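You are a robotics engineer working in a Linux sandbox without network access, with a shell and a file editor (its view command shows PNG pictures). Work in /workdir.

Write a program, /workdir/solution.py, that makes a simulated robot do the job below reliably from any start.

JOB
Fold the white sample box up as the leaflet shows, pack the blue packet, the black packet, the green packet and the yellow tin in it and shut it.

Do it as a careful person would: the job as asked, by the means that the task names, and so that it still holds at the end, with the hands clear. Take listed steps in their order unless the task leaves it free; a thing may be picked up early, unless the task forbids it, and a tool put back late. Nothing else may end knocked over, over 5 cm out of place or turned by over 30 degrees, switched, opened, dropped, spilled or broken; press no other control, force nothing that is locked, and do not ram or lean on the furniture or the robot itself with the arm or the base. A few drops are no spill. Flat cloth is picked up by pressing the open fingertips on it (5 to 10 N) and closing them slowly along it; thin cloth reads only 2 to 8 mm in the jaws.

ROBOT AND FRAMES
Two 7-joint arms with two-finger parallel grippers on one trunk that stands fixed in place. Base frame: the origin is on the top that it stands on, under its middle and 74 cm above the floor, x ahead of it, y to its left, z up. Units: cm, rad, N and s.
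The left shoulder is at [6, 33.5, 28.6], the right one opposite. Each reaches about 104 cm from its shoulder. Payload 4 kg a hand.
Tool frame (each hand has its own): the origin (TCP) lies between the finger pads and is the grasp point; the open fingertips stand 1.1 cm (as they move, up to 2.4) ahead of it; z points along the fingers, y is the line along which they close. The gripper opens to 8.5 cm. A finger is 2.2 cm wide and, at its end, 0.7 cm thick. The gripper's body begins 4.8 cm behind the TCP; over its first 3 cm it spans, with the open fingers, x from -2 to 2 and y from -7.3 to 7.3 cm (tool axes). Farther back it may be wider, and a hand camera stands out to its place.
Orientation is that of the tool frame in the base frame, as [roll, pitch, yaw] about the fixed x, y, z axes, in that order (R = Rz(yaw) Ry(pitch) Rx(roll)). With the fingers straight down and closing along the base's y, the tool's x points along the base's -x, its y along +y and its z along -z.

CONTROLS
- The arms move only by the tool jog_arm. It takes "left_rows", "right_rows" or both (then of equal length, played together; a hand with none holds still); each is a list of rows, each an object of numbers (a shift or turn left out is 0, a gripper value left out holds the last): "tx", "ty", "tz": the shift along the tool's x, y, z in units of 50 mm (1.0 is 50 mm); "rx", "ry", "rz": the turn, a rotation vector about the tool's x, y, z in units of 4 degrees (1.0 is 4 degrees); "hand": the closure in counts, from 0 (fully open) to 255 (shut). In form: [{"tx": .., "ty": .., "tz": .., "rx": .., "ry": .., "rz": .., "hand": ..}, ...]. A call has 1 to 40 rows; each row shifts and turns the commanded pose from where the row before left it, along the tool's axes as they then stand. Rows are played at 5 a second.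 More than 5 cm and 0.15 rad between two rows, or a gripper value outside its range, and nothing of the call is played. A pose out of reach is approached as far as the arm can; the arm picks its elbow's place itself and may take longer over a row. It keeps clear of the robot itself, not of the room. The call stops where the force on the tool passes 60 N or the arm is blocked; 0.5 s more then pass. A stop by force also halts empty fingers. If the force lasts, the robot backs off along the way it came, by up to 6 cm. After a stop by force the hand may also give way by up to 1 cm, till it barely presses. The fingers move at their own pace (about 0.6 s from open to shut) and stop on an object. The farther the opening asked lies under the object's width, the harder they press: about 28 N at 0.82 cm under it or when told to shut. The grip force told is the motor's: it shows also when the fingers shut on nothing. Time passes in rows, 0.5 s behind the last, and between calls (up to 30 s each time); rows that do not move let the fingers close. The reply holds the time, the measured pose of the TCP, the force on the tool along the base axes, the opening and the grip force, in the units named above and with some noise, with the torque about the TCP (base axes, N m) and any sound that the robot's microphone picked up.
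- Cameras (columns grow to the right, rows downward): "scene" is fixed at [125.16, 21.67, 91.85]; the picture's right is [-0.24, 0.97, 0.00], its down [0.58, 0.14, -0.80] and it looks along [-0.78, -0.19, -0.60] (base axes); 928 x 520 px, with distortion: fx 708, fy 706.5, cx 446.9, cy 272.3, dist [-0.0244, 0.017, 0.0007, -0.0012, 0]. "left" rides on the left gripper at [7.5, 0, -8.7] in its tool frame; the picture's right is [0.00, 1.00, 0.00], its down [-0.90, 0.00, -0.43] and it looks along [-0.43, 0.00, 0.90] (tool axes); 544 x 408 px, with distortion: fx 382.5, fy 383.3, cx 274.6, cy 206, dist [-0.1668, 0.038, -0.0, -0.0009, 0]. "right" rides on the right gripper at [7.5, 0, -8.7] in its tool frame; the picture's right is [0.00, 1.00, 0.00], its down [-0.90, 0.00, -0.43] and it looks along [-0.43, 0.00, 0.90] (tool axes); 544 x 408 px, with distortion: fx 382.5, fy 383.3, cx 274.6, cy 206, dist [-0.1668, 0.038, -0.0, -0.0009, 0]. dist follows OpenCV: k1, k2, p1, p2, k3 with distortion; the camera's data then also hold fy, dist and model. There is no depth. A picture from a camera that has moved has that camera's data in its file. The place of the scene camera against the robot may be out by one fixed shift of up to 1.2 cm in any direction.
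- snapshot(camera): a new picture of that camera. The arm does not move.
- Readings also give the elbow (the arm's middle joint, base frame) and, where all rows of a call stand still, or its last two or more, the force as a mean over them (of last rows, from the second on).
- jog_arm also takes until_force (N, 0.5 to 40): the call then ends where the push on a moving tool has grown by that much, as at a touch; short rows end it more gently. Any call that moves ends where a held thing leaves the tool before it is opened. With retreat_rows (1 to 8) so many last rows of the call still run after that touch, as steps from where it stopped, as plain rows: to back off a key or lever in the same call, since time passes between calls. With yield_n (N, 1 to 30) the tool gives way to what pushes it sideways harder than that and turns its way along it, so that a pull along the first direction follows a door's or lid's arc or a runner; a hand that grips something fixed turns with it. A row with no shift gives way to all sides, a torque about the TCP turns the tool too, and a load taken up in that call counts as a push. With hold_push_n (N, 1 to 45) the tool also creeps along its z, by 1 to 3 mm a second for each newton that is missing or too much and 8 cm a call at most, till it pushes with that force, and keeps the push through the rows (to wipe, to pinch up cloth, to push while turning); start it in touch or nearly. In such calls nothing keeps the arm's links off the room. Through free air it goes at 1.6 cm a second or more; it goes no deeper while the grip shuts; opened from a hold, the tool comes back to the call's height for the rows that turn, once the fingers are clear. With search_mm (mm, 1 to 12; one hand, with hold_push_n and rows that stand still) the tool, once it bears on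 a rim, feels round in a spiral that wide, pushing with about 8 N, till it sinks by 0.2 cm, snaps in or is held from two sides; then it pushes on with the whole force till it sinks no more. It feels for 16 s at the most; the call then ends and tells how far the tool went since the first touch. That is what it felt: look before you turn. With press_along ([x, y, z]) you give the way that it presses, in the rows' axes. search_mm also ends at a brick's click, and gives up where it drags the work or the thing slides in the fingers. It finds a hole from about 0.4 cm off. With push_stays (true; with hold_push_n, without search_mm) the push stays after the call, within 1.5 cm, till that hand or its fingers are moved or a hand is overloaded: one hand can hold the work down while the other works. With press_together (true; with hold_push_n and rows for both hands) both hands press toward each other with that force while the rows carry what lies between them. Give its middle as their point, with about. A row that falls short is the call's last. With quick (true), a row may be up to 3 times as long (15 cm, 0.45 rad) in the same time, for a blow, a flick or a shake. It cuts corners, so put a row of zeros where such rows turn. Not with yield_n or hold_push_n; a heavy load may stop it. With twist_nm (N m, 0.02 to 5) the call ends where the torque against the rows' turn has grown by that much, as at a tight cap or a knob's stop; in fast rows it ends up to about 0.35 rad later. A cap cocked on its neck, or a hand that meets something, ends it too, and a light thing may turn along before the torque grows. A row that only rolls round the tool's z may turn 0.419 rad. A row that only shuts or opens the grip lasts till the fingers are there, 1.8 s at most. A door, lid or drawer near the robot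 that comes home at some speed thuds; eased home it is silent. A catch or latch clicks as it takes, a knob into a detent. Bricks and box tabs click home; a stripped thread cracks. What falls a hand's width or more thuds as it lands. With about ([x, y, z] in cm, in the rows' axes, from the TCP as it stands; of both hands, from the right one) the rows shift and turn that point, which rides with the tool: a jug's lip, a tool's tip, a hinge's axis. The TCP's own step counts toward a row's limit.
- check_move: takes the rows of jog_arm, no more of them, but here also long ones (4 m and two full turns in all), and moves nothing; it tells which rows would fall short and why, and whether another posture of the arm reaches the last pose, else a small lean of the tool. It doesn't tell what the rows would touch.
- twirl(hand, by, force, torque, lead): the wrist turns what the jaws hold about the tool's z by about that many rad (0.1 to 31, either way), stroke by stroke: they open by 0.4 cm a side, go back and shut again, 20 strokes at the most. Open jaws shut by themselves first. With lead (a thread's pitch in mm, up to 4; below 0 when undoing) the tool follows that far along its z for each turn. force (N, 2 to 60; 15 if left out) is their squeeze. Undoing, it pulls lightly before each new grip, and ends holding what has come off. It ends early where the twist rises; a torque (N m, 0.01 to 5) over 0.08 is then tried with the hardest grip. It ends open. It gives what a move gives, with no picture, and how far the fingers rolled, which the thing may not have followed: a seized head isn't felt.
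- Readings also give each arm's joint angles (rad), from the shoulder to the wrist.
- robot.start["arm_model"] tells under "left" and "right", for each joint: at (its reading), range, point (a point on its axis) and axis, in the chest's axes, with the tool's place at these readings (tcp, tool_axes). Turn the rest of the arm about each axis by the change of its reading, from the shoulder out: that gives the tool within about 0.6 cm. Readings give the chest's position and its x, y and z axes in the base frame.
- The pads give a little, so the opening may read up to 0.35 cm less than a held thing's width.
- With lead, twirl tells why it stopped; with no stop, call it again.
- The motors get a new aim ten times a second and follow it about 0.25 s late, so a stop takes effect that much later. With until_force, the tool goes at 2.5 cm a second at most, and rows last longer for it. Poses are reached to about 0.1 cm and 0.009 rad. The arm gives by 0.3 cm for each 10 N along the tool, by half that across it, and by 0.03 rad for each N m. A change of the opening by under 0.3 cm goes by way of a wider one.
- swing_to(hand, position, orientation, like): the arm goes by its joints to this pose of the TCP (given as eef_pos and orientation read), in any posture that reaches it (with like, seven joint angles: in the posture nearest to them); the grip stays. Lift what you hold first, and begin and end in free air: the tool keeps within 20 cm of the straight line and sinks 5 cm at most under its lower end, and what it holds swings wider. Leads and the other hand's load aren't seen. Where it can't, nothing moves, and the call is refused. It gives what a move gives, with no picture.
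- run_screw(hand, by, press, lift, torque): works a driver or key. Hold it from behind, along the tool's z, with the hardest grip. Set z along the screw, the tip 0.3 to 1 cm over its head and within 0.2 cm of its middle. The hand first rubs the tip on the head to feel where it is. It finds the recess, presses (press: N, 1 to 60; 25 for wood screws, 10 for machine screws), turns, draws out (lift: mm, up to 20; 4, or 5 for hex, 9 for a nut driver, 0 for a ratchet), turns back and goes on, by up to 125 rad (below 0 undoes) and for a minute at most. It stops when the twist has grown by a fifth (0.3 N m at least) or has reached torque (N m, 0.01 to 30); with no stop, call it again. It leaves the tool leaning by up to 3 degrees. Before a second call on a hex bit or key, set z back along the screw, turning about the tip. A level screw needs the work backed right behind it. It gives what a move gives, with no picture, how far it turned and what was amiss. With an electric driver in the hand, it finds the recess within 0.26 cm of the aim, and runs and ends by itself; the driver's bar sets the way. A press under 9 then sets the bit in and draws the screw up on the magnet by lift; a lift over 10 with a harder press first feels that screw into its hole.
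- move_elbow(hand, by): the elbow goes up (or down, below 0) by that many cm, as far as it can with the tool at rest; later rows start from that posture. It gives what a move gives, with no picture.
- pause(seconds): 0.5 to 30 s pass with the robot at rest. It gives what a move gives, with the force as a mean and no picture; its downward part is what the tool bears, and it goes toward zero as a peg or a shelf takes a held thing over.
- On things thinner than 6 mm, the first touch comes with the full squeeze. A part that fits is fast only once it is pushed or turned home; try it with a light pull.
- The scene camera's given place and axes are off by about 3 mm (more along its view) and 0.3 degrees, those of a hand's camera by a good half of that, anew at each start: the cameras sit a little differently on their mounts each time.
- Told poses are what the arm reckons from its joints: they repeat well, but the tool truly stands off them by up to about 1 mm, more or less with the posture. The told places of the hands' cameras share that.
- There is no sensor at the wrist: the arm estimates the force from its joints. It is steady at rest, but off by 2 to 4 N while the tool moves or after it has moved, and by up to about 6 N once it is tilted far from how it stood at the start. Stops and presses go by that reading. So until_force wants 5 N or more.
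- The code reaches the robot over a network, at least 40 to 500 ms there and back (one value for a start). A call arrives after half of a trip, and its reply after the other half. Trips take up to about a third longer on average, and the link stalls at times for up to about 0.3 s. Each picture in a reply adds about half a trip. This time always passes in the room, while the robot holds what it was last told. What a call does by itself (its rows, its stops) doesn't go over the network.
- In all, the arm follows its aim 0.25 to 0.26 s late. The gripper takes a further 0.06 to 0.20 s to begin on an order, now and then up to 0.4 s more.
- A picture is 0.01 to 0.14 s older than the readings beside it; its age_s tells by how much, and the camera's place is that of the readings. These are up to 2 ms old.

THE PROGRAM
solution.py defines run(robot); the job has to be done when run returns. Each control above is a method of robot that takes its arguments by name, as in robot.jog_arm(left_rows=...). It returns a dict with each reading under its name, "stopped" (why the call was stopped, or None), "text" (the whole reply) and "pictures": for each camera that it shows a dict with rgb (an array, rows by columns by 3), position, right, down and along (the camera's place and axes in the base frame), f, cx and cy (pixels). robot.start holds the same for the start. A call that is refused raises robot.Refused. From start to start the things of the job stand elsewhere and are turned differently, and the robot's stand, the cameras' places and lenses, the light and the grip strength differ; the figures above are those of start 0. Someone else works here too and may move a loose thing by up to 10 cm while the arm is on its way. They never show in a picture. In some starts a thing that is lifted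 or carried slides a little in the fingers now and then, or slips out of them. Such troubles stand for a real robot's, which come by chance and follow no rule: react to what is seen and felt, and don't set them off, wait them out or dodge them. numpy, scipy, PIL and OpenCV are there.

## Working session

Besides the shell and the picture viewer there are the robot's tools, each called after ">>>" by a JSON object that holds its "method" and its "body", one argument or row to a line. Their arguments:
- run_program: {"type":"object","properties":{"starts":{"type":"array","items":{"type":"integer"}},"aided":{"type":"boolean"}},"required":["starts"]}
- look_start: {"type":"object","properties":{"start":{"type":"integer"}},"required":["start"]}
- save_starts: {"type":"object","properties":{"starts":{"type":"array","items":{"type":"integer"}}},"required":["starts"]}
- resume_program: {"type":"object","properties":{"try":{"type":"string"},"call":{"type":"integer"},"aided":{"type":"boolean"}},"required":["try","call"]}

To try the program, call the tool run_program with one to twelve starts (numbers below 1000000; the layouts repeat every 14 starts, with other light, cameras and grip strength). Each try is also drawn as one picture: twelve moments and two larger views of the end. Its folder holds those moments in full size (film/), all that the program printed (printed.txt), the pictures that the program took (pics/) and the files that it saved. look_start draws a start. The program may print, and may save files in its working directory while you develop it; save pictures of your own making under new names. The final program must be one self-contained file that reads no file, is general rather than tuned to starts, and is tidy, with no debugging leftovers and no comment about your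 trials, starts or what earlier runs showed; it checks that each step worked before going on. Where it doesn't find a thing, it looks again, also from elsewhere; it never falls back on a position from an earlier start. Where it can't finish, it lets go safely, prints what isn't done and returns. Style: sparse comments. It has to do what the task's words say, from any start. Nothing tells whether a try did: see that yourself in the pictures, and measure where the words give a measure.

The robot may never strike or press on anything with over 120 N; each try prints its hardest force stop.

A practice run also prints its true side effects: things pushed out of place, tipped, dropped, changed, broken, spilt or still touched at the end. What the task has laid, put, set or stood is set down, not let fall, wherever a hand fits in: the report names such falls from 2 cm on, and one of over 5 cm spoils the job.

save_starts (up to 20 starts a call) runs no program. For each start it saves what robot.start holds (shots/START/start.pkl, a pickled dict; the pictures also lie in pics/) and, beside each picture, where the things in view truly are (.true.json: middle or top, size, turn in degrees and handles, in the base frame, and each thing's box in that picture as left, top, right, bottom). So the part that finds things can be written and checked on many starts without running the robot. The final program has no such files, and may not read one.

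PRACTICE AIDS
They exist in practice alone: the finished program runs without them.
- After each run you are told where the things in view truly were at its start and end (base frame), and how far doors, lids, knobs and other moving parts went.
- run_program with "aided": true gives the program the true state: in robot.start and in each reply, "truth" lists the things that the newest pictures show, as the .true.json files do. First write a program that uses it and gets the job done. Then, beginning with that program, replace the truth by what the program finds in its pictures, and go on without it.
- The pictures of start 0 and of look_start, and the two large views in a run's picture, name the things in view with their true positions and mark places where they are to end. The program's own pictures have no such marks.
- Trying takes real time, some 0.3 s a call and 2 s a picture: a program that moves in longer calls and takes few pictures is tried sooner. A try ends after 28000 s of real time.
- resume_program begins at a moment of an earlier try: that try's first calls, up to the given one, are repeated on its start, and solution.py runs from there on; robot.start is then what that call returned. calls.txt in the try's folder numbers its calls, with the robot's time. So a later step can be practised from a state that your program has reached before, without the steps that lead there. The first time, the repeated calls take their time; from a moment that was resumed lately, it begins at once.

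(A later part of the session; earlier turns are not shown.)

```bash
cd /workdir/src; cat e_steps.py; cat dbg.py; cat ../dev/build.sh; cat ../dev/brief.sh; cat ../dev/ed.py
```

```text
# ---------------------------------------------------------------- the folds, in the box's frame

Grasp = namedtuple('Grasp', 'p R width opening drawback')


def tip(point, R, gap=OPEN, edge=0., grip=None, push=(0, 0, 0)):
    """The pose that puts the fingertips' middle, plus edge, at point."""
    return np.asarray(point, float) - edge - R[:, 2] * tip_ahead(gap), R, gap if grip is None else grip, np.array(push)


def nudge(point, toward, lean=0, gap=OPEN, push=(0, 0, 0)):
    """Both fingertips side by side, their leading edge at point, the camera trailing."""
    R = facing(down(toward, lean), -toward)
    return tip(point, R, gap, -1.1 * R[:, 0], push=push)


def raised(pose, by):
    return (pose[0] + by * Z, *pose[1:3])


def centres_of(poses):
    return np.array([p + hand_balls(gap) @ R.T for p, R, gap, *_ in poses])


def key_poses(poses):
    """The first pose and the few others that differ most, in their order."""
    shapes = centres_of(poses)[:, [0, 7, HAND_BALLS - 1]]
    chosen = [0]
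    while True:
        away = norm(shapes[:, None] - shapes[chosen]).max(-1).min(-1)
        if away.max() < 4.5 or len(chosen) == 7:
            return [poses[i] for i in sorted(chosen)]
        chosen.append(away.argmax())


class Way:
    """One hand's part in a step: named stretches of poses, begun from a hover above the first."""

    def __init__(self, drawback=0., hover=7., foot=(0, 0), **stretches):
        self.stretches, self.drawback, self.foot = stretches, drawback, foot
        self.poses = [pose for stretch in stretches.values() for pose in stretch]
        self.hover = raised(self.poses[0], hover)
        self.keys = key_poses([self.hover] + self.poses)
        self.centres = centres_of(self.poses)
        self.helpers = [None]

    def __getitem__(self, name):
        return self.stretches[name]

    def from_points(self, points):
        return (norm(self.centres[:, :, None] - points) - RADII[:HAND_BALLS, None]).min(initial=9)

    def low(self):
        """Points that outline where the hand comes down to the height of the things."""
        radii = np.broadcast_to(RADII[:HAND_BALLS], self.centres.shape[:2])
        low = self.centres[..., 2] - radii < 2.2
        return np.concatenate([self.centres[low] + radii[low][:, None] * d for d in (X, -X, Y, -Y)])


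def holders(work, spots, away, standing, gap=0):
    """Ways for the other hand to press the blank down, clear of the working hand and the standing walls."""
    walls = box_points(standing, 1)
    walls, found = walls[walls[:, 2] > 1], []
    for lean, turn, side in itertools.product((0, 20, 35), (0, 45, -45, 90, -90), (1, -1)):
        back = spin(Z, np.radians(turn)) @ away
        R = facing(down(-back, lean), side * back)
        for rank, spot in enumerate(spots):
            touch = tip((*spot, CARD + 1.1 * sin(lean)), R, gap)
            way = Way(lean / 60 + rank * .2, foot=spot, press=[raised(touch, .8), touch])
            if (way.from_points(walls) > .1 and (lean or side > 0)
                    and apart(work.centres, way.centres[1], HAND, HAND).min() > 2.4):
                found.append(way)
                break
    return sorted(found, key=lambda way: way.drawback)


class Step:
    """goal: the hinge angles that it leaves; least: what its own hinge has to measure then;
    shows: whether a look alone proves it done; halfway: shapes that a failure may leave;
    feet: points that need the table under them, and by how much."""
    feet, least, shows, halfway, focus, looks, manner = [], 0, True, [], (0, 0), 1, {}

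    def reached(self, angles):
        return not self.least or all(angles.get(name, 0) >= min(self.least, a - 5) for name, a in self.goal.items())

    def remedy(self, angles):
        return self

    def sweep(self, angles):
        before = box_points(angles)
        moved = [box_points({**angles, **{k: a * u + angles.get(k, 0) * (1 - u) for k, a in self.goal.items()}})
                 for u in (.5, 1)]
        points = np.concatenate([before] + moved)
        return points[np.unique(np.round(points / 2), axis=0, return_index=True)[1]]


class Crease(Step):
    """Lifts a flat panel by the friction on its edge, gets under it and overbends it, as it springs back."""

    def __init__(self, hinge, point, length, over, dwell, rest, least, spots, standing, gap=OPEN):
        self.name, self.goal, self.least, self.shows, self.dwell = hinge, {hinge: rest}, least, least > 0, dwell
        self.out = out = PANELS[hinge][1]
        self.feet, self.focus = [(*point, -.5)], (0, 0 if point[1] < 10 else 17)
        self.radial = radial = lambda a: out * cos(a) + Z * sin(a)
        along = lambda a: Z * cos(a) - out * sin(a)

        def at(u, z, lean=0, push=(0, 0, 0)):
            return nudge((*point, z) + u * out, -out, lean, gap, push)

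        def arc(a, r):
            return r * cos(a) + .15 * sin(a), .15 + r * sin(a) - .15 * cos(a)

        self.lifted = 30 if over else 52
        ways = dict(
            catch=[at(length + .9, 1), at(length + .8, 0, 0, -Z), at(length, 0, 0, -Z),
                   at(length, 0, 0, -12 * out - Z)],
            lift=[at(*arc(a, length), 0, -12 * radial(a) + 2 * along(a)) for a in (0, 4, 15, 30, 42, 52)
                  if a <= self.lifted],
            back=[at(*arc(self.lifted / 2.3, length)), at(length + .7, .9 if over else 1.5)])
        if over:
            ways['under'] = [at(length + .5, 0), at(length, 0, 0, -7 * out)] + [
                at(length * cos(a), length * (sin(a) - sin(8)), 0, -7 * radial(a) + 2 * along(a)) for a in (25, 42)]
            ways['over'] = [at(length * cos(60), .6 * length, 8, -4 * out), at(*arc(90, .7 * length), 12, -5 * out)] + [
                at(*arc(a, .72 * length), np.clip(165 - a, 0, 12), 5.5 * along(a)) for a in np.linspace(105, over, 5)]
            ways['leave'] = [at(*arc(a, .75 * length), 12) for a in (145, 120) if a < over] + [
                at(*arc(90, .8 * length), 12), at(2, .9 * length, 12), at(3, 8, 12)]
        work = Way(**ways)
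        work.helpers = holders(work, spots, -out, standing)
        self.works = [work]

    def perform(self, act, way):
        act.hold()
        caught = act.angles.get(self.name, 0) > 9
        for _ in range(0 if caught else 3):
            act.work(way['catch'][1:], .4)
            act.settle_on(way['catch'][-1], self.out)
            act.work(way['lift'], .35)
            caught = act.bears(way['lift'][-1], -self.radial(self.lifted)) > .4
            act.work(way['back'], .6)
            if caught:
                break
        if 'over' not in way.stretches:
            return need(caught, 'the edge slipped off the fingers')
        act.work(way['under'], .45)
        act.work(way['over'], .6)
        act.rig.wait(self.dwell)
        act.work(way['leave'], 1.2)


class Ear(Step):
    """Turns an ear in with one finger while the other backs the side wall."""
    least = 68

    def __init__(self, s, t):
        self.name = ('ear', s, t)
        self.goal = {self.name: 86}

        def at(a, flip, z=1.3, u=.4, v=-.6):
            ear, inward = t * Y * cos(a) - s * X * sin(a), -t * Y * sin(a) - s * X * cos(a)
            corner = np.array([s * (8.65 + u + 1.1 * cos(a) + .35 * sin(a)), t * (7.33 + v), z])
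            return tip(corner + ear * 1.65, facing(-Z, -flip * inward), 2.6)

        self.works = [Way(hover=6, near=[at(0, f, u=3), at(0, f, u=1.5)],
                          turn=[at(a, f) for a in range(0, 91, 15)] + [at(90, f, v=-3.3)],
                          leave=[at(90, f, v=0), at(90, f, v=2.5), at(90, f, 7, v=2.8)]) for f in SIGNS]
        spots = [(0, -13), (-3 * s, -13)] if t > 0 else [(0, 13), (0, 19)]
        for work in self.works:
            work.helpers = holders(work, spots, -t * Y, WALLS, 6)

    def perform(self, act, way):
        act.hold()
        act.work(way['near'], 2)
        act.work(way['turn'], .6)
        act.rig.wait(1.5)
        act.work(way['leave'], 1.2)


class Front(Step):
    """Pulls the front wall up, rolls the inner wall over the ears and presses its tabs into the floor."""
    name, goal, least, shows, feet = 'front', {'front': 90, 'top': 80, 'inner': 100}, 80, False, [(0, -7, 1.5)]
    halfway = [{'front': 48, 'top': top, 'inner': inner} for top, inner in ((7, 11), (30, 40), (46, 54))]

    def __init__(self):
        self.works = [self.way(flip) for flip in SIGNS]
        for work in self.works:
            work.helpers = holders(work, [(0, 2.5), (0, 4)], Y, WALLS)

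    @staticmethod
    def way(flip):
        def at(u, z, lean, gap, finger=0, grip=None):
            R = facing(down(Y, lean), flip * X)
            outward = R[:, 1] * np.sign(-R[1, 1])
            return tip((0, -7.66 - u, z), R, gap, finger * outward * gap / 2, grip)

        def pinch(a, lean, grip=0):
            return at(5.12 * cos(a) + .25 + 2.45 * sin(lean), .15 + 5.12 * sin(a) + 2.45 * cos(lean), lean, 0, 0, grip)

        def bear(lean, z, grip, y=0, push=0):
            R = facing(down(flip * X, lean), flip * X)
            return np.array([0, -7.16 + y, z]), R, grip, -push * Z

        return Way(
            hover=5,
            scoop=[at(11.8, 4, 25, 4.5, 1), at(11.6, .45, 25, 4.5, 1), at(10.3, .5, 25, 4.5, 1), at(8.6, 1.7, 25, 4.5, 1)]
            + [pinch(0, 25)] * 4,
            pull=[pinch(a, 25 - a / 3) for a in (15, 30, 45, 60, 75, 92)],
            free=[pinch(75, 10), pinch(55, 25)] + [pinch(55, 25, 4.3)] * 3 + [at(9, 13, 22, 4.3), at(10.5, 12, 22, 4.3, -1)],
            roll=[at(u, z, 22, 4.3, -1) for u, z in ((8.5, 7.3), (5, 8), (2.5, 8.7), (0, 8.8), (-2, 8.1), (-3.2, 6.7))],
            tuck=[at(.35, z, lean, 3.9, 1) for z, lean in ((4.3, 22), (3, 12), (2.4, 0))],
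            close=[at(.35, 2.4, 0, gap, 1) for gap in (3.1, 2.3, 1.5)],
            hitch=[at(.35, 2.9, 0, 1.5, 1), at(.2, 3.6, 0, 1.2, 1, 0)],
            lean=[bear(0, 4.7, 1.5), bear(45, 4, 1.5), bear(45, 3.5, 1.5)],
            press=[bear(45, 3.5, .5)] * 3 + [bear(45, 2.9, .5, y, 32) for y in (0, -.4, .4, 0)],
            harder=[bear(45, 2.9, 0, 0, 32)] * 2 + [bear(45, 2.9, 0, y, 44) for y in (0, -.5, .5, 0)],
            ease=[bear(45, 2.9, 1.5, 0, 12)] * 2 + [bear(45, 3.5, 1.5)],
            leave=[bear(45, 3.5, 3)] * 2 + [bear(45, 5, 3.5), bear(45, 9, 3.5), bear(45, 11, 3.5, -3)])

    def perform(self, act, way):
        act.hold()
        if panels(act.angles)['inner'][0][:, 1].min() < -16.5:
            act.work(way['scoop'][1:2], 1.5)
            act.work(way['scoop'][2:], .5)
            need(act.rig.gap(act.worker) > .12, 'the inner wall is not between the fingers')
            act.work(way['pull'], .6)
            act.rig.wait(2)
            act.work(way['free'], 1.2)
        act.hold()
        act.work(way['roll'][:1], 2)
        act.work(way['roll'][1:], .6)
        act.work(way['tuck'], .4)
        self.lock(act, way)

    def lock(self, act, way):
        stands = act.angles.get('front', 0) > self.least  # it does so only on its tabs
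        if not stands:
            act.rig.heard = ''
        for _ in range(3):
            act.work(way['close'], .2)
            if act.rig.gap(act.worker) > 1.62:  # the tabs jam on the floor unless the inner wall is drawn up
                act.work(way['hitch'], .1)
            if act.rig.gap(act.worker) < 1.62:
                break
        else:
            act.work((way['roll'] + way['tuck'])[::-1], .6)
            raise Trouble('the inner wall does not fold down')
        act.work(way['lean'], .6)
        for _ in range(3):
            act.work(way['press'], .25)
            act.work(way['harder'], .25)
            act.work(way['ease'], .4)
            if act.rig.heard.count('click') >= 2:
                break
        act.work(way['leave'], 1)
        need(stands or act.rig.heard.count('click') >= 2, 'the tabs did not click home')


def rear(y, z, push=(0, 0, 0)):
    return nudge((0, y, z), -Y, 30, push=push)


def fore(y, z, lean=0, push=(0, 0, 0)):
    return nudge((0, y, z), Y, lean, push=push)


def front_pinches():
    return [[pinch] + [(*pinch[:2], .45)] * 3
            for pinch in (tip((0, -7.33, 2.6), facing(-Z, flip * X), 1, grip=3.5) for flip in SIGNS)]


class Back(Step):
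    """Swings the lid up by its flap, pulled taut, so that it comes to rest high enough to get under it."""
    name, goal, least, feet, focus = 'back', {'back': 22, 'flap': 58}, 10, [(0, -7.6, 1.5), (0, 7.6, 1.5)], (0, 14)

    def __init__(self):
        def swing(a, flip, grip=0, pull=3, depth=1.4):
            flap = np.r_[0, polar(72 + .53 * a)]
            root = np.r_[0, [7.66, .15] + 19.38 * polar(a)]
            return tip(root + depth * flap, facing(-flap, flip * X), 0, grip=grip, push=np.r_[0, pull * polar(a)])

        self.works = [Way(
            hover=4,
            near=[swing(0, f, 4, 0, 5.5), swing(0, f, 4, 0)],
            pinch=[swing(0, f, gap, 0) for gap in (2, 0, 0, 0)],
            swing=[swing(a, f) for a in (0, 10, 20, 30, 40, 50, 60, 68)],
            leave=[swing(a, f, pull=1) for a in (55, 42, 30)] + [swing(30, f, 4, 0)] * 3 + [swing(30, f, 4, 0, 6)])
            for f in SIGNS]
        for work in self.works:
            work.helpers = [Way(pinch=pinch, leave=pinch[:1] * 3) for pinch in front_pinches()]

    def sweep(self, angles):
        return np.concatenate([box_points({**angles, 'back': a}) for a in (0, 34, 68)])

    def perform(self, act, way):
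        act.help(act.other['pinch'])
        act.work(way['near'], .7)
        act.work(way['pinch'])
        need(act.rig.gap(act.worker) > .12, 'the flap is not between the fingers')
        act.work(way['swing'], 1)
        act.rig.wait(2)
        act.work(way['leave'], 1.2)
        act.help(act.other['leave'])


class Lid(Step):
    """Raises the back wall, tips the lid over its hinge, tucks the flap in and presses the lid level."""
    name, goal, least = 'lid', {'back': 90, 'lid': 90, 'flap': 90}, 85
    feet, looks, manner = [(0, -7.6, 1.5), (0, 7.6, 1.5), (0, 0, 6.5)], 2, {'tilts': (-20, -8), 'height': 26}
    halfway = [{'back': back, 'lid': lid, 'flap': flap}
               for back, lid, flap in ((52, 15, 58), (52, 52, 58), (85, 60, 58), (90, 82, 90))]

    def __init__(self):
        def on_lid(a, s):
            return [7.66, 5.26] + s * polar(90 + a) + .15 * polar(a)

        def on_flap(short, a):
            return [7.66, 5.26] + 14.27 * polar(180 - short) + 2.2 * polar(180 - short + a) + .15 * polar(90 - short + a)

        work = Way(
            up=[rear(*p) for p in ((29, 4), (24.8, 4), (23.5, 6), (20.5, 10.3), (16, 14), (12.8, 14.3), (10, 11.5),
                                   (7.9, 8.6))],
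            wait=[rear(9.5, 8.4)],
            start=[rear(*on_lid(a, 3.5), -3 * Y) for a in (5, 20)],
            tip=[rear(*on_lid(a, 3.5), -3 * Y) for a in (35, 45)] + [rear(*on_lid(60, 3.2), -3 * Y - 2 * Z)],
            pin=[rear(*on_lid(60, 1), -3 * Y - f * Z) for f in (6, 13)],
            leave=[rear(*on_lid(60, 1)), rear(9, 9)])
        work.helpers = [Way(
            pinch=pinch,
            let_go=pinch[:1] * 3 + [raised(pinch[0], 5), (pinch[0][0] + 5 * Z - 6 * Y, *pinch[0][1:3]), fore(-13, 7)],
            stop=[fore(-12, 2), fore(-7.85, 2)],
            duck=[fore(-7.85, 2.5, 30)],
            reach=[fore(-12, 4, 30), fore(-12, 14, 15), fore(*on_flap(30, 59) + [-.7, 1.3], 15)],
            tuck=[fore(*on_flap(*pair), 15) for pair in ((30, 59), (26, 80), (22, 100), (17, 105), (12, 102))],
            over=[fore(-8, 7, 15), fore(-8, 11, 10), fore(-3, 11, 5)],
            press=[fore(-3, 7), fore(-3, 5.35)],
            leave=[fore(-3, 6.2), fore(-3, 10)]) for pinch in front_pinches()]
        self.works = [work]

    def sweep(self, angles):
        return np.concatenate([box_points({**angles, 'back': a, 'lid': b}) for a, b in ((25, 0), (55, 10), (90, 0))])

    def perform(self, act, way):
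        other = act.other
        act.help(other['pinch'])
        act.work(way['up'], 1.2)
        act.rig.wait(2)
        act.work(way['wait'])
        act.help(other['let_go'], 3)
        act.help(other['stop'], 1.2)
        act.work(way['start'], .6)
        act.help(other['duck'], .6)
        act.work(way['tip'], .6)
        act.work(way['pin'], .4)
        act.help(other['reach'], 2)
        act.help(other['tuck'], .4)
        act.help(other['over'], 1.2)
        act.help(other['press'], .5)
        act.rig.wait(3)
        act.work(way['leave'], .5)
        act.help(other['leave'][:1], .3)
        act.help(other['leave'][1:], 2)

    def remedy(self, angles):
        kind = Shut if angles.get('lid', 0) > 72 and angles.get('back', 0) > 80 else Lid
        return self if type(self) is kind else kind()


class Shut(Lid):
    """Presses home a lid that is tucked in but stands proud."""

    def __init__(self):
        self.works = [Way(hover=4, press=[nudge((0, -4, 8), toward), nudge((0, -4, 5.4), toward, push=-8 * Z)],
                          leave=[nudge((0, -4, z), toward) for z in (6.2, 8)]) for toward in (Y, -Y)]

    def sweep(self, angles):
        return box_points(angles)

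    def perform(self, act, way):
        act.work(way['press'], .4)
        act.rig.wait(4)
        act.work(way['leave'], .3)


@cache
def grasps(name):
    """Ways to hold a thing, in its own frame. The jaws turn it straight if they come askew."""
    found = []
    for (cant, skew), lean, roll, spare in itertools.product(
            ((0, 0), (7, 0), (-7, 0), (0, 15), (0, -15)), range(-45, 46, 15), range(0, 360, 45 if 'tin' in name else 90),
            (2.5, 1.2)):
        width = THINGS[name][roll % 180 == 0]
        R = spin(Z, np.radians(roll + skew)) @ spin(X, np.radians(cant)) @ spin(Y, np.radians(lean)) @ facing(-Z, X)
        pose = tip((0, 0, .5 + .9 * abs(sin(lean)) + width / 2 * abs(sin(cant))), R, width)
        drawback = (abs(lean) / 30 + (abs(lean) > 30) + (lean > 30) + 2.7 * bool(cant or skew)
                    + 2 * (width > THINGS[name][1]) + 1.5 * (spare < 2))
        found.append(Grasp(pose[0], R, width, min(width + spare + abs(skew) / 25, OPEN), drawback))
    return sorted(found, key=lambda grasp: grasp.drawback)


class Pack(Step):
    """Only tells the planner that a hand has to reach a thing's slot."""
    goal, feet = {}, [(0, 0, 4)]

    def __init__(self, name):
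        self.name = name
        self.works = [Way(g.drawback, put=placed((*SLOTS[name], 90), [(g.p, g.R, g.width + .8)]))
                      for g in grasps(name) if g.drawback < .6 and abs(g.R[1, 1]) > .9]


WALLS = {**{('side', s): 88 for s in SIGNS}, **{('ear', s, t): 86 for s in SIGNS for t in SIGNS}}


def all_steps():
    """Groups in their order; within a group any order will do."""
    tray = {**WALLS, **Front.goal}
    wings = {('wing', s): 92 for s in SIGNS}
    return [
        [Crease(('side', s), (8.65 * s, 0), 5.1, 153, 5, 88, 80, [(-3 * s, 0), (-5 * s, 0)], {('side', -s): 88})
         for s in SIGNS],
        [Ear(s, t) for s in SIGNS for t in SIGNS],
        [Crease('inner', (0, -13.1), 5.53, 0, 0, 18, 0, [(0, -1), (0, 2.5)], WALLS)],
        [Front()],
        [Crease(('wing', s), (8.19 * s, 21.3), 4.22, 166, 2, 92, 84, [(-3 * s, 20), (-4.8 * s, 20)],
                {**tray, ('wing', -s): 92}, 4.5) for s in SIGNS]
        + [Crease('flap', (0, 27.04), 4.2, 112, 2, 63, 45, [(0, 18), (0, 16)], {**tray, **wings})],
        *([Pack(name)] for name in THINGS),
        [Back()],
        [Lid()]]



# ======== development only
import pickle, time, os, traceback, builtins
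np.set_printoptions(precision=2, suppress=True, linewidth=170)
TRUTH, NCALL, JOB, T0 = {}, [0], [None], time.time()
def log(*a):
    with open('log.txt', 'a') as f: builtins.print(*a, file=f)
def print(*a): log('##', ' '.join(map(str, a))[:110])
SHORT = {('side',-1):'left side',('side',1):'right side','front':'front wall','top':'wall top','inner':'inner wall','back':'back wall','lid':'lid','flap':'flap'}
def nm(k): return k if isinstance(k, str) else k[0][0] + ''.join('-+'[x > 0] for x in k[1:])
_call = Rig.call
def call(self, control, **kw):
    NCALL[0] += 1
    if control == 'swing_to': log('     swing', NCALL[0], kw['hand'], self.joints(kw['hand']))
    r = _call(self, control, **kw)
    if r.get('truth') and r.get('pictures'):
        self.fresh = {t['name'].replace('white sample box ', ''): t for t in r['truth']}; TRUTH.update(self.fresh)
    extra = [l for l in r['text'].split('\n') if l and not l.startswith(('left_', 'right_', 'clock', 'chest', 'left joints allow', 'right joints allow', 'taken', 'stops so far'))]
    if extra and control != 'move_elbow' and 'left the tool' not in extra[0]: log('     >>', NCALL[0], control, ' | '.join(extra).split('; the commanded')[0][:150])
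    return r
Rig.call = call
def true_place():
    t = TRUTH.get('inside')
    if t: return np.r_[(np.array(t['top']) - to_base((0, 0, t['yaw']), (0, .17, 0)))[:2], t['yaw']]
def state(job):
    s = 'at %s' % np.round(np.r_[job.place[:2], wrap(job.place[2])], 1); tp = true_place()
    if tp is not None: s += ' err %s %.1f' % (to_local(tp, job.place * [1, 1, 0])[:2], wrap(job.place[2] - tp[2]))
    return s
def true_angles(skip=()):
    return ' '.join('%s=%.0f' % (''.join(w[0] for w in k.split()) + ('ng' if 'wing' in k else ''), v['now']) for k, v in sorted(TRUTH.items()) if 'now' in v and abs(v['now']) > 1 and not any(w in k for w in skip))
def wrapm(cls, name, before=None, after=None):
    f = getattr(cls, name)
    def g(self, *a, **k):
        if before: before(self, *a, **k)
        r = f(self, *a, **k)
        if after: after(self, r, *a, **k)
        return r
    setattr(cls, name, g)
def stamp(j): return '[%d %.0fs %.0fr]' % (NCALL[0], j.rig.reading['clock'], time.time() - T0)
KEEP = []
_init = View.__init__
def vinit(self, camera, picture, bodies, room=None):
    self.raw = (camera, picture, bodies); _init(self, camera, picture, bodies, room)
View.__init__ = vinit
def looked(j, r, focus=None, loose=(), *a, **k):
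    if loose or box_match(j.views, *j.box)[0] < .9: log('   look', state(j), 'm%.2f' % box_match(j.views, *j.box)[0], 'n%d' % len(j.views), *['%s=%d' % (nm(n), j.angles.get(n, 0)) for n in loose], '|', true_angles(('ear', 'side') if 'front' in j.angles or 'inner' in j.angles else ()) if loose else '')
    pickle.dump(([v.raw for v in j.views], j.place, j.angles, loose, dict(TRUTH), j.whites), open('look%03d.pkl' % NCALL[0], 'wb'))
def save(j):
    pickle.dump(dict(room=j.rig.room.__dict__, place=j.place, angles=j.angles, things=j.things, packed=j.packed, whites=j.whites, glare=j.glare, views=[v.raw for v in j.views], todo=[s.name for g in j.groups for s in g]), open('state%03d.pkl' % NCALL[0], 'wb'))
def therr(j, n): return '' if n not in TRUTH or n not in j.things else 'err %s' % (j.things[n][:2] - TRUTH[n]['centre'][:2])
wrapm(Job, 'look_at_box', None, looked)
wrapm(Job, 'advance', save)
wrapm(Job, 'map_room', None, lambda j, r, vs: pickle.dump(([v.raw for v in vs], j.place, j.things, j.whites), open('survey.pkl', 'wb')))
wrapm(Job, 'survey', None, lambda j, r: log(stamp(j), 'survey', state(j), *['%s %s' % (n[:3], np.round(p).astype(int)) for n, p in j.things.items()]))
wrapm(Job, 'fold', lambda j, c: log(stamp(j), 'FOLD', nm(c.step.name), c.hand, c.step.works.index(c.work), c.work.helpers.index(c.helper)))
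wrapm(Job, 'slide', lambda j, h, w, p: log(stamp(j), 'SLIDE', h, np.round(w.poses[0][0]), w.drawback, 'to', np.round(np.r_[p[-1][:2], wrap(p[-1][2])], 1), len(p)))
wrapm(Job, 'carry', lambda j, n, h, g, t, l=0: log(stamp(j), 'PACK' if l else 'PARK', n, h, 'db%.1f' % g.drawback, np.round(j.things[n]), '->', np.round(t), therr(j, n)))
wrapm(Job, 'find', None, lambda j, r, n: log('   found', n, np.round(j.things[n]), therr(j, n)))
wrapm(Job, 'box_stayed', None, lambda j, r, h: log('   hover', r, state(j)) if not r else None)
wrapm(Act, 'bears', None, lambda a, r, p, d: log('   settle %.2f bears %.2f' % (displaced(a.held_at, a.place), r)))
wrapm(Rig, 'press', None, lambda g, r, h, t, f: log('   press', h, 'F', np.round(g.reading[h + '_force']), 'miss', g.pose(h)[0] - t[0]) if abs(g.reading[h + '_force'][2] - f) > 6 else 0)
SHOTS = []
def wound(g, r, h):
    d = g.joints(h) - posture(h, *g.pose(h))
    if abs(d[0]) > 1.3: log('     wound', NCALL[0], h, g.joints(h), g.pose(h)[0])
wrapm(Rig, 'straighten', None, wound)
def verbose(act, hand):
    if not VERBOSE or JOB[0].last.name not in VERBOSE[0]: return
    g = act.rig; p = to_local(act.place, g.pose(hand)[0]); B = spin(Z, np.radians(act.place[2]))
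    s = '%s p %s lag %s F %s gap %.2f' % (hand[0], p, g.lag(hand) @ B, np.round(g.reading[hand + '_force'] @ B), g.gap(hand))
    line = [f.line for f in traceback.extract_stack() if f.name in ('perform', 'lock', 'experiment')][-1]
    if len(VERBOSE) > 4 and not any(w in line for w in VERBOSE[4]): return log('     ', NCALL[0], line[:24], s)
    pic = g.picture('scene'); v = View('scene', pic, {}); u = v.project(to_base(act.place, (0, -8 if JOB[0].last.name == 'front' else 16 if JOB[0].last.name == 'back' else 3, 8))).astype(int)
    im = cv2.getRectSubPix(np.asarray(pic['rgb']), (300, 225), (float(u[0]), float(u[1])))
    tag = line[line.find('['):].replace("'", '').split(',')[0] if '[' in line else line[4:14]
    SHOTS.append(cv2.putText(im.copy(), tag, (3, 14), 0, .5, (255, 0, 0), 1))
    cv2.imwrite('shots%d.png' % ((len(SHOTS) - 1) // 16), np.vstack([np.hstack((SHOTS[(len(SHOTS) - 1) // 16 * 16:] + [0 * im] * 16)[i:i + 4]) for i in range(0, 16, 4)])[..., ::-1])
    tp = true_place()
    log('     ', NCALL[0], tag, s, '|', true_angles(VERBOSE[1]), '|', to_local(act.place, tp * [1, 1, 0])[:2], '%.0f' % wrap(tp[2] - act.place[2]))
wrapm(Act, 'work', None, lambda a, r, *k: verbose(a, a.worker))
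wrapm(Act, 'help', None, lambda a, r, *k: verbose(a, OTHER[a.worker]))
_survey = Job.survey
def survey(self):
    JOB[0] = self
    global RESUME
    if isinstance(RESUME, list):
        def when(r): return float(open('/workdir/runs/%s/calls.txt' % r[0]).read().split('\n')[r[1] - 1].split()[1])
        RESUME = '/workdir/runs/%s/state%03d.pkl' % min(RESUME, key=lambda r: abs(when(r) - self.rig.reading['clock']))
        log(RESUME)
    if RESUME:
        d = pickle.load(open(RESUME, 'rb')); room = Room.__new__(Room); room.__dict__.update(d['room'])
        self.rig.room, self.planner = room, Planner(room)
        self.place, self.angles, self.things, self.packed, self.whites = (d[k] for k in ('place', 'angles', 'things', 'packed', 'whites'))
        self.glare = d.get('glare', Counter())
        self.views = [View(*raw, room) for raw in d['views']]
        for v in self.views: v.balance(*self.whites[v.camera])
        self.groups = [g for g in ([s for s in g if s.name in d['todo'] + ['back'] * ('back' not in self.angles)] for g in self.groups) if g]
        NCALL[0] = int(RESUME[-7:-4]); self.surveyed = True
        if VERBOSE and len(VERBOSE) > 3: stay = Job.box_stayed; Job.box_stayed = lambda j, h: (stay(j, h), setattr(j, 'place', j.place + to_base((0, 0, j.place[2]), VERBOSE[3])))[0]
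    else: _survey(self)
Job.survey = survey
_adv = Job.advance
def adv(self):
    if STOP and STOP not in [s.name for g in self.groups for s in g] or VERBOSE and self.planner.doubts.total() >= VERBOSE[2]: save(self); self.groups = []; return True
    return _adv(self)
Job.advance = adv
_rinit = Rig.__init__
def rinit(self, robot):
    if 'left_eef_pos' not in robot.start: robot.start.update(robot.pause(seconds=.5)); NCALL[0] += 1
    _rinit(self, robot)
Rig.__init__ = rinit
_run = run
def run(robot):
    try: _run(robot)
    except Exception: log(traceback.format_exc()); raise
    log('END', '%.0fr' % (time.time() - T0), true_angles())
# build.sh [final | RESUME STOP]
cd /workdir/src
cat a_base.py b_rig.py c_model.py d_vision.py e_steps.py f_plan.py g_job.py > ../solution.py
if [ "$1" != final ]; then cat dbg.py >> ../solution.py; echo "RESUME, STOP, VERBOSE = ${1:-None}, ${2:-None}, ${3:-None}" >> ../solution.py; fi
python3 -m py_compile ../solution.py; rm -rf ../__pycache__
# brief.sh [run number]: anomalies with the step they came in
cd /workdir/runs; date; n=${1:-$(ls -d */ | tail -1 | cut -c1-3)}
for d in ${n}_*/; do echo "== $d"; python3 - $d <<'PY'
import sys,re
L=open(sys.argv[1]+'log.txt').read().split('\n'); step=''; shown=None; n={}
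for l in L:
    if l.startswith('['):
        step=l; k=l.split()[3]; n[k]=n.get(k,0)+1; continue
    odd = l.startswith(('##','END','Trace','  File','    ')) and not l.startswith('      ') and 'click, click' not in l or l.startswith(('   hover','   found','   press')) or re.match(r'^[A-Za-z]+Error',l)
    m=re.search(r'bears ([-\d.]+)',l); odd = odd or m and float(m[1])<.55
    m=re.search(r'err \[ *([-\d.]+) +([-\d.]+) *\] ([-\d.]+) m([\d.]+)',l); odd = odd or m and (max(abs(float(m[1])),abs(float(m[2])))>.55 or abs(float(m[3]))>2 or float(m[4])<.88)
    if odd:
        if shown is not step and not l.startswith(('END','## The box is')): print(step[:130]); shown=step
        print(l[:150])
print(n, step[:18])
PY
done
def sub(f,a,b,n=1):
    p='/workdir/src/'+f; s=open(p).read()
    assert s.count(a)>=1,(f,a)
    assert n==0 or s.count(a)==n,(f,a,s.count(a))
    open(p,'w').write(s.replace(a,b))
def cut(f,a,b,new):
    p='/workdir/src/'+f; s=open(p).read(); i=s.index(a); j=s.index(b,i) if b else len(s)
    open(p,'w').write(s[:i]+new+s[j:])
```

```bash
cd /workdir/dev; cat t18.py t24.py t27.py t4.py; sh brief.sh 058 | grep -v "^   found\|hover False\|FOLD lid"
```

```text
exec(open('off.py').read()); exec(open('../src/g_job.py').read())
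from scipy.spatial.transform import Rotation
def fake(room, poses, gaps=None):
    g=Rig.__new__(Rig); g.room=room; g.carrying=None; g.barred={h:np.zeros((0,7)) for h in HANDS}; g.reading={}
    for h,(p,R) in poses.items():
        g.reading.update({h+'_eef_pos':p,h+'_orientation':Rotation.from_matrix(R).as_euler('xyz'),h+'_finger_gap':(gaps or {}).get(h,OPEN),h+'_joint angles':JOINT_SIGNS[h]*posture(h,p,R)})
    return g
def job_from(run,n):
    d=state(run,n); j=Job.__new__(Job); j.groups=[g for g in ([s for s in g if s.name in d['todo']] for g in all_steps()) if g]
    j.place,j.angles,j.things,j.packed=(d[k] for k in('place','angles','things','packed')); j.planner=Planner(d['room']); j.rig=fake(d['room'],{h:ready(h) for h in HANDS}); return j
if __name__=='__main__':
    j=job_from('049_start12',355); name='blue packet'
    hand,g,t=j.planner.transfer(name,j.things[name],*j.slots(name),j.obstacles(name),2.6)
    a=placed(j.things[name],[(g.p,g.R,None)])[0]; b=raised(placed(t,[(g.p,g.R,None)])[0],7)
    rig=fake(j.rig.room,{'left':ready('left'),'right':a[:2]},{'right':3.5}); rig.carrying='right'
    for att in (0,2,3,4):
        plan=rig.plan({'right':b},10,att)
        for ways in plan:
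            if 'right' in ways:
                P=np.array([w[0] for w in ways['right']]);R=np.array([w[1] for w in ways['right']]); c,f=rig.leeway('right',P,R,3.5); q=posture('right',P,R)
                print(att,len(P),f.min())
                if att==0:
                    for i in range(len(P)): print(i+1,P[i],R[i][:,2],R[i][:,0],q[i],'%.1f'%f[i])
exec(open('t18.py').read().split("if __name__")[0])
j=job_from('051_start11',305); name='green packet'; src=np.array([1.5,24.2,6.]); print(j.things)
obs=j.obstacles(name)
for hand in HANDS:
  for cant in (0,7,-7):
    print(hand,'cant',cant)
    for lean in range(-60,61,10):
        row=''
        for roll in range(0,360,10):
            width=THINGS[name][round(roll/90)%2==0]
            R=spin(Z,np.radians(roll))@spin(X,np.radians(cant))@spin(Y,np.radians(lean))@facing(-Z,X)
            pose=tip((0,0,.5+.9*abs(sin(lean))),R,width)
            m=j.planner.can_hold(hand,Grasp(pose[0],R,width,width+2.5,0),width+2.5,src[None],obs)[0]
            row+=' .' if m<0 else '%2d'%(m*3)
        if row.strip(' .'): print('%4d'%lean,row)
print('    ',''.join('%2d'%(r//10) if r%30==0 else '  ' for r in range(0,360,10)))
exec(open('t18.py').read().split("if __name__")[0])
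NAMES='f f k k b b body cam cam2 h1 h2 h3 wrist fa1 fa2 fa3 elbow ua1 ua2 ua3'.split()
def explain(hand,pose,gap=6):
    c,q=balls(hand,*pose[:2],gap); d=from_columns(c)-RADII
    print('  ',hand,pose[0],pose[1][:,2],pose[1][:,0],'q',q,'nearest',[(NAMES[i],round(d[i],1),c[i].round().tolist()) for i in np.argsort(d[:-1])[:3]])
for run,n,name in (('058_start148',384,'yellow tin'),('058_start151',318,'green packet'),('058_start141',374,'green packet')):
    j=job_from(run,n); print(run,j.place,j.things)
    def carry(n,h,g,t,l=0):
        for at,z in ((j.things[n],7),(j.things[n],0),(t,7),(t,0)): explain(h,placed(at,[(g.p+z*Z,g.R,None)])[0])
    j.carry=carry; j.pack(name)
exec(open('off.py').read())
ims=[]; G=all_steps()
for l in map(int,sys.argv[1:]):
    room,place,found=load(l); P=Planner(room); angles={}; boxes=[(place,{})]; groups=[list(g) for g in G]; out=[]; things=dict(found)
    try:
      while groups:
        c=P.choose(groups[0],place,angles)
        if c is None:
            t=time.time(); path,held,opt=P.relocation(groups,place,angles,things); place=path[-1]; place[2]=wrap(place[2]); boxes.append((place,dict(angles)))
            runs=0;i=0
            while i<len(path)-1: i+=np.cumprod(held[i:],0).sum(0).max()-1; runs+=1
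            hit=touching(things,box_points(angles),path).any(0); old=dict(things); things={k:v for (k,v),h in zip(old.items(),hit) if not h}
            out.append('\n   MOVE %s n=%d grips=%d %.0fs hit=%s:'%(np.round(place).astype(int),len(path),runs,time.time()-t,[k[:3] for k,h in zip(old,hit) if h])); continue
        m=P.rate(c.step,place[None],angles)[0][0]
        hit=touching(things,np.r_[c.work.low(),c.step.sweep(angles)],place[None])[0]
        out.append('%s%s%.1f%s'%(c.step.name[:3] if isinstance(c.step.name,str) else c.step.name[0][0]+''.join('-+'[x>0] for x in c.step.name[1:]),c.hand[0].upper(),m,''.join('!'+k[:3] for k,h in zip(things,hit) if h)))
        angles.update(c.step.goal); groups[0].remove(c.step); things.pop(c.step.name,0)
        if not groups[0]: groups.pop(0)
    except Trouble as e: out.append('FAIL '+str(e))
    print(l,*out,flush=True); ims.append(draw(room,boxes,found,l))
mont(ims,'v%s.png'%sys.argv[1],3,560,440)
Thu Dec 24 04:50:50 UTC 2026
== 058_start140/

     swing 7 left [ 2.49 -0.23 -2.84  1.3  -0.07  1.62  1.22]
[143 456s 554r] FOLD e+- left 0 1
     >> 150 jog_arm stopped in row 12 (left hand): the force on the tool changed by as much as was asked
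## Setback: the left hand met something on its way down
[160 495s 580r] FOLD e+- left 0 2
     >> 166 jog_arm stopped in row 13 (left hand): the force on the tool changed by as much as was asked
## Setback: the left hand met something on its way down
[176 534s 604r] FOLD e+- left 0 3
     >> 183 jog_arm stopped in row 12 (left hand): the force on the tool changed by as much as was asked
## Setback: the left hand met something on its way down
## The box is folded, packed and shut.
END 1159r bw=90 fw=90 iw=102 lbe=90 lfe=90 llwng=89 ls=89 l=91 lf=89 rbe=90 rfe=90 rlwng=95 rs=89 wt=77
{'survey': 1, 'PARK': 2, 'SLIDE': 3, 'FOLD': 17, 'PACK': 4} [409 1131s 1085r] 
== 058_start141/
[179 509s 544r] PARK green packet right db0.5 [ 8. 21. 18.] -> [ 22. -46.   0.] err [-0.2  0.3]
## Setback: the green packet is not between the fingers
[202 574s 600r] PARK green packet right db1.0 [ 8. 21. 18.] -> [ 16. -40.   0.] err [-1.6 -7.8]
     >> 203 jog_arm right hand out of reach, approached as far as the arm can: row 22 (row 22: the arm would meet the robot's body; short by 0.6 cm an
[374 1060s 1000r] PARK green packet right db5.7 [  9.  29. 200.] -> [ 20. -38. 240.] err [-0.2  0.4]
     >> 383 jog_arm stopped in row 6 (right hand): the force on the tool changed by as much as was asked
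     >> 384 jog_arm stopped in row 2 (right hand): the force on the tool changed by as much as was asked
## Setback: the green packet does not go down
     >> 387 jog_arm right hand out of reach, approached as far as the arm can: row 3 (row 3: the arm would meet the robot's body; short by 0.5 cm and 
     >> 388 jog_arm right hand out of reach, approached as far as the arm can: row 1 (row 1: the arm would meet the robot's body; short by 0.5 cm and 
## Setback: the green packet does not go down
     >> 391 jog_arm right hand out of reach, approached as far as the arm can: row 2 (row 2: the arm would meet the robot's body; short by 0.3 cm and 
     >> 392 jog_arm right hand out of reach, approached as far as the arm can: row 1 (row 1: the arm would meet the robot's body; short by 0.5 cm and 
## Setback: the green packet does not go down
     >> 395 jog_arm right hand out of reach, approached as far as the arm can: row 4 (row 4: the arm would meet the robot's body; short by 0.5 cm and 
     >> 396 jog_arm right hand out of reach, approached as far as the arm can: row 1 (row 1: the arm would meet the robot's body; short by 0.5 cm and 
## Setback: the green packet does not go down
     >> 399 jog_arm right hand out of reach, approached as far as the arm can: row 9 (row 9: the arm would meet the robot's body; short by 0.5 cm and 
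     >> 400 jog_arm stopped in row 4 (right hand): the force on the tool changed by as much as was asked
## Setback: the green packet does not go down
## Stopped, as the green packet does not go down. Not done: green packet, yellow tin, back, lid
     >> 403 jog_arm right hand out of reach, approached as far as the arm can: row 6 (row 6: the arm would meet the robot's body; short by 0.5 cm and 
     >> 404 jog_arm stopped in row 7 (right hand): the force on the tool changed by as much as was asked
## The hands could not draw back all the way: the green packet does not go down
END 1059r fw=90 iw=99 lbe=85 lfe=90 llwng=95 ls=89 lf=63 rbe=86 rfe=90 rlwng=95 rs=89 wt=80
{'survey': 1, 'FOLD': 11, 'SLIDE': 8, 'PARK': 4, 'PACK': 2} [374 1060s 1000r] 
== 058_start144/
[214 641s 660r] FOLD e++ right 0 5
[289 866s 850r] PARK black packet right db0.5 [ 18. -14. 270.] -> [ 36. -52.  30.] err [0.  0.3]
     >> 298 jog_arm stopped in row 15 (right hand): the force on the tool changed by as much as was asked
## The box is folded, packed and shut.
END 1304r bw=88 fw=90 iw=99 lbe=90 lfe=90 llwng=94 ls=89 l=92 lf=88 rbe=90 rfe=90 rlwng=93 rs=89 wt=80
{'survey': 1, 'FOLD': 15, 'SLIDE': 8, 'PARK': 8, 'PACK': 4} [461 1339s 1221r] 
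== 058_start145/
[48 120s 164r] FOLD s+ left 0 23
   press right F [ 2.  0. 34.] miss [-0.05  0.18 -0.09]
## The box is folded, packed and shut.
END 1299r bw=88 fw=90 iw=96 lbe=90 lfe=90 llwng=94 ls=89 l=93 lf=87 rbe=90 rfe=90 rlwng=91 rs=89 wt=83
{'survey': 1, 'SLIDE': 10, 'FOLD': 13, 'PARK': 6, 'PACK': 4} [476 1381s 1218r] 
== 058_start148/
[115 439s 631r] FOLD e-+ left 0 0
     >> 124 jog_arm stopped in row 13 (left hand): the force on the tool changed by as much as was asked
## Setback: the left hand met something on its way down
[216 695s 826r] PARK yellow tin right db0.5 [41. 30.  0.] -> [14. 26. 30.] err [-2.05  1.8 ]
[330 1024s 1103r] PACK blue packet left db0.0 [ 12. -12.   0.] -> [ 32.  15. 570.] err [-0.2  0.1]
## Setback: the arms stopped on their way: stopped in row 24 (left hand): the held thing left the tool; the comma
[344 1058s 1125r] PACK blue packet right db0.0 [26.  6.  0.] -> [ 33.  14. 391.] err [2.74 3.64]
[384 1149s 1188r] PACK yellow tin right db0.0 [14. 26. 30.] -> [ 38.  17. 301.] err [-0.3 -0.1]
     >> 385 jog_arm right hand out of reach, approached as far as the arm can: row 23 (row 23: the arm would meet the robot's body; short by 0.9 cm an
     >> 386 jog_arm right hand out of reach, approached as far as the arm can: row 2 (row 2: the arm would meet the robot's body; short by 0.7 cm and 
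     >> 388 jog_arm right hand out of reach, approached as far as the arm can: row 25 (row 25: the arm would meet the robot's body; short by 0.7 cm an
     >> 390 jog_arm right hand out of reach, approached as far as the arm can: row 30 (row 30: the arm would meet the other arm; short by 2.9 cm and 0
     >> 392 jog_arm right hand out of reach, approached as far as the arm can: row 27 (row 27: the arm would meet the other arm; short by 0.5 cm and 0
## Setback: the arms stopped on their way: out of reach
[400 1217s 1232r] PACK yellow tin right db0.0 [14. 26. 30.] -> [ 39.  17. 302.] err [-0.3 -0.1]
     >> 401 jog_arm right hand out of reach, approached as far as the arm can: row 28 (row 28: the arm would meet the robot's body; short by 0.7 cm an
     >> 402 jog_arm right hand out of reach, approached as far as the arm can: row 2 (row 2: the arm would meet the robot's body; short by 0.7 cm and 
     >> 403 jog_arm right hand out of reach, approached as far as the arm can: row 1 (row 1: the arm would meet the other arm; short by 3.4 cm and 0.0
     >> 405 jog_arm right hand out of reach, approached as far as the arm can: row 25 (row 25: the arm would meet the other arm; short by 0.9 cm and 0
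     >> 408 jog_arm right hand out of reach, approached as far as the arm can: row 28 (row 28: the arm would meet the other arm; short by 3.6 cm and 0
## Setback: the arms stopped on their way: out of reach
[417 1281s 1273r] PACK yellow tin right db0.0 [14. 26. 30.] -> [ 39.  17. 302.] err [-0.3 -0.1]
     >> 418 jog_arm right hand out of reach, approached as far as the arm can: row 28 (row 28: the arm would meet the robot's body; short by 0.8 cm an
     >> 419 jog_arm right hand out of reach, approached as far as the arm can: row 2 (row 2: the arm would meet the robot's body; short by 0.8 cm and 
     >> 421 jog_arm right hand out of reach, approached as far as the arm can: row 25 (row 25: the arm would meet the robot's body; short by 0.8 cm an
     >> 423 jog_arm right hand out of reach, approached as far as the arm can: row 30 (row 30: the arm would meet the other arm; short by 2.0 cm and 0
     >> 426 jog_arm right hand out of reach, approached as far as the arm can: row 28 (row 28: the arm would meet the other arm; short by 3.3 cm and 0
## Setback: the arms stopped on their way: out of reach
[434 1354s 1318r] PACK yellow tin right db0.0 [14. 26. 30.] -> [ 39.  17. 301.] err [-0.3 -0.1]
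     >> 435 jog_arm right hand out of reach, approached as far as the arm can: row 28 (row 28: the arm would meet the robot's body; short by 0.7 cm an
     >> 436 jog_arm right hand out of reach, approached as far as the arm can: row 2 (row 2: the arm would meet the robot's body; short by 0.7 cm and 
     >> 438 jog_arm right hand out of reach, approached as far as the arm can: row 25 (row 25: the arm would meet the robot's body; short by 0.5 cm an
     >> 440 jog_arm right hand out of reach, approached as far as the arm can: row 25 (row 25: the arm would meet the other arm; short by 1.1 cm and 0
     >> 442 jog_arm right hand out of reach, approached as far as the arm can: row 28 (row 28: the arm would meet the other arm; short by 3.7 cm and 0
## Setback: the arms stopped on their way: out of reach
[450 1423s 1359r] PACK yellow tin right db0.0 [14. 26. 30.] -> [ 39.  17. 301.] err [-0.3 -0.1]
     >> 451 jog_arm right hand out of reach, approached as far as the arm can: row 28 (row 28: the arm would meet the robot's body; short by 0.7 cm an
     >> 452 jog_arm right hand out of reach, approached as far as the arm can: row 2 (row 2: the arm would meet the robot's body; short by 0.7 cm and 
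     >> 454 jog_arm right hand out of reach, approached as far as the arm can: row 25 (row 25: the arm would meet the robot's body; short by 0.8 cm an
     >> 455 jog_arm right hand out of reach, approached as far as the arm can: row 8 (row 8: the arm would meet the other arm; short by 3.7 cm and 0.0
     >> 458 jog_arm right hand out of reach, approached as far as the arm can: row 28 (row 28: the arm would meet the other arm; short by 3.3 cm and 0
## Setback: the arms stopped on their way: out of reach
## Stopped, as the arms stopped on their way: out of reach. Not done: yellow tin, back, lid
END 1387r fw=90 iw=94 lbe=86 lfe=90 llwng=94 ls=89 lf=64 rbe=85 rfe=90 rlwng=96 rs=89 wt=85
{'survey': 1, 'FOLD': 13, 'PARK': 5, 'SLIDE': 3, 'PACK': 10} [450 1423s 1359r] 
== 058_start150/
[351 973s 905r] PACK green packet right db0.0 [12. 10.  0.] -> [ 21.  -4. 375.] err [0. 0.]
     >> 358 jog_arm stopped in row 14 (right hand): the force on the tool changed by as much as was asked
## The box is folded, packed and shut.
END 1090r bw=89 fw=90 iw=101 lbe=90 lfe=90 llwng=95 ls=89 l=92 lf=88 rbe=90 rfe=90 rlwng=96 rs=89 wt=78
{'survey': 1, 'SLIDE': 5, 'PARK': 4, 'FOLD': 14, 'PACK': 4} [402 1100s 1010r] 
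== 058_start151/
[294 791s 733r] PACK blue packet right db1.0 [ 18.  36. 330.] -> [ 10. -20. 417.] err [-0.1  0.1]
     >> 302 jog_arm stopped in row 15 (right hand): the force on the tool changed by as much as was asked
[306 822s 752r] PACK black packet right db0.5 [ 28.  28. 146.] -> [ 18. -19. 418.] err [0.  0.3]
     >> 314 jog_arm stopped in row 15 (right hand): the force on the tool changed by as much as was asked
[318 850s 771r] PARK green packet right db2.5 [ 1. 24.  2.] -> [ 28.  20. 120.] err [-0.5  0.2]
## Setback: no free way for the arms
[327 879s 788r] PARK green packet right db2.5 [ 1. 24.  2.] -> [ 28.  20. 120.] err [-0.5  0.2]
## Setback: no free way for the arms
[334 905s 806r] PARK green packet right db2.5 [ 1. 24.  2.] -> [ 28.  20. 120.] err [-0.5  0.2]
## Setback: no free way for the arms
[341 932s 825r] PARK green packet right db2.5 [ 1. 24.  2.] -> [ 28.  20. 120.] err [-0.5  0.2]
## Setback: no free way for the arms
[348 958s 843r] PARK green packet right db2.5 [ 1. 24.  2.] -> [ 28.  20. 120.] err [-0.5  0.2]
## Setback: no free way for the arms
## Stopped, as no free way for the arms. Not done: green packet, yellow tin, back, lid
END 850r fw=90 iw=100 lbe=84 lfe=90 llwng=94 ls=89 lf=63 rbe=84 rfe=90 rlwng=95 rs=89 wt=79
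{'survey': 1, 'FOLD': 12, 'SLIDE': 4, 'PARK': 6, 'PACK': 2} [348 958s 843r] PA
== 058_start152/
[28 81s 139r] PARK green packet right db1.0 [ 27.   7. 111.] -> [ 0. 12. 30.] err [0. 0.]
     >> 37 jog_arm stopped in row 14 (right hand): the force on the tool changed by as much as was asked
[50 136s 181r] PARK blue packet right db1.0 [ 33. -13.  46.] -> [  4. -48. 300.] err [0.05 0.2 ]
     >> 56 jog_arm stopped in row 21 (right hand): the arm was blocked
## Setback: the arms stopped on their way: stopped in row 21 (right hand): the arm was blocked; the commanded pos
     >> 59 jog_arm stopped in row 15 (right hand): the force on the tool changed by as much as was asked
[78 215s 237r] PARK yellow tin right db0.5 [35. -2.  0.] -> [  8.  12. 150.] err [ 0.   -0.05]
## Setback: the arms stopped on their way: stopped in row 11 (right hand): the held thing left the tool; the comm
[95 260s 263r] PARK yellow tin right db0.5 [28.  2.  0.] -> [ 8. 12. 30.] err [-4.53  2.31]
[124 342s 327r] PARK blue packet right db1.0 [ 36. -14.   0.] -> [  4. -48. 300.] err [-0.1  0.1]
     >> 133 jog_arm stopped in row 14 (right hand): the force on the tool changed by as much as was asked
     >> 134 jog_arm stopped in row 2 (right hand): the force on the tool changed by as much as was asked
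[156 424s 386r] FOLD s- left 0 5
[189 542s 501r] FOLD s+ right 0 7
[257 742s 678r] FOLD e-- right 1 0
[453 1306s 1130r] PACK blue packet right db1.0 [  4. -48. 300.] -> [ 23.   7. 343.] err [ 0.1 -0.3]
     >> 460 jog_arm the right upper arm leant on something, up to 28 N
     >> 462 jog_arm stopped in row 14 (right hand): the force on the tool changed by as much as was asked
## The box is folded, packed and shut.
END 1375r bw=88 fw=90 iw=101 lbe=90 lfe=90 llwng=96 ls=89 l=93 lf=87 rbe=90 rfe=90 rlwng=95 rs=89 wt=78
{'survey': 1, 'PARK': 12, 'SLIDE': 8, 'FOLD': 16, 'PACK': 4} [540 1552s 1300r] 
```

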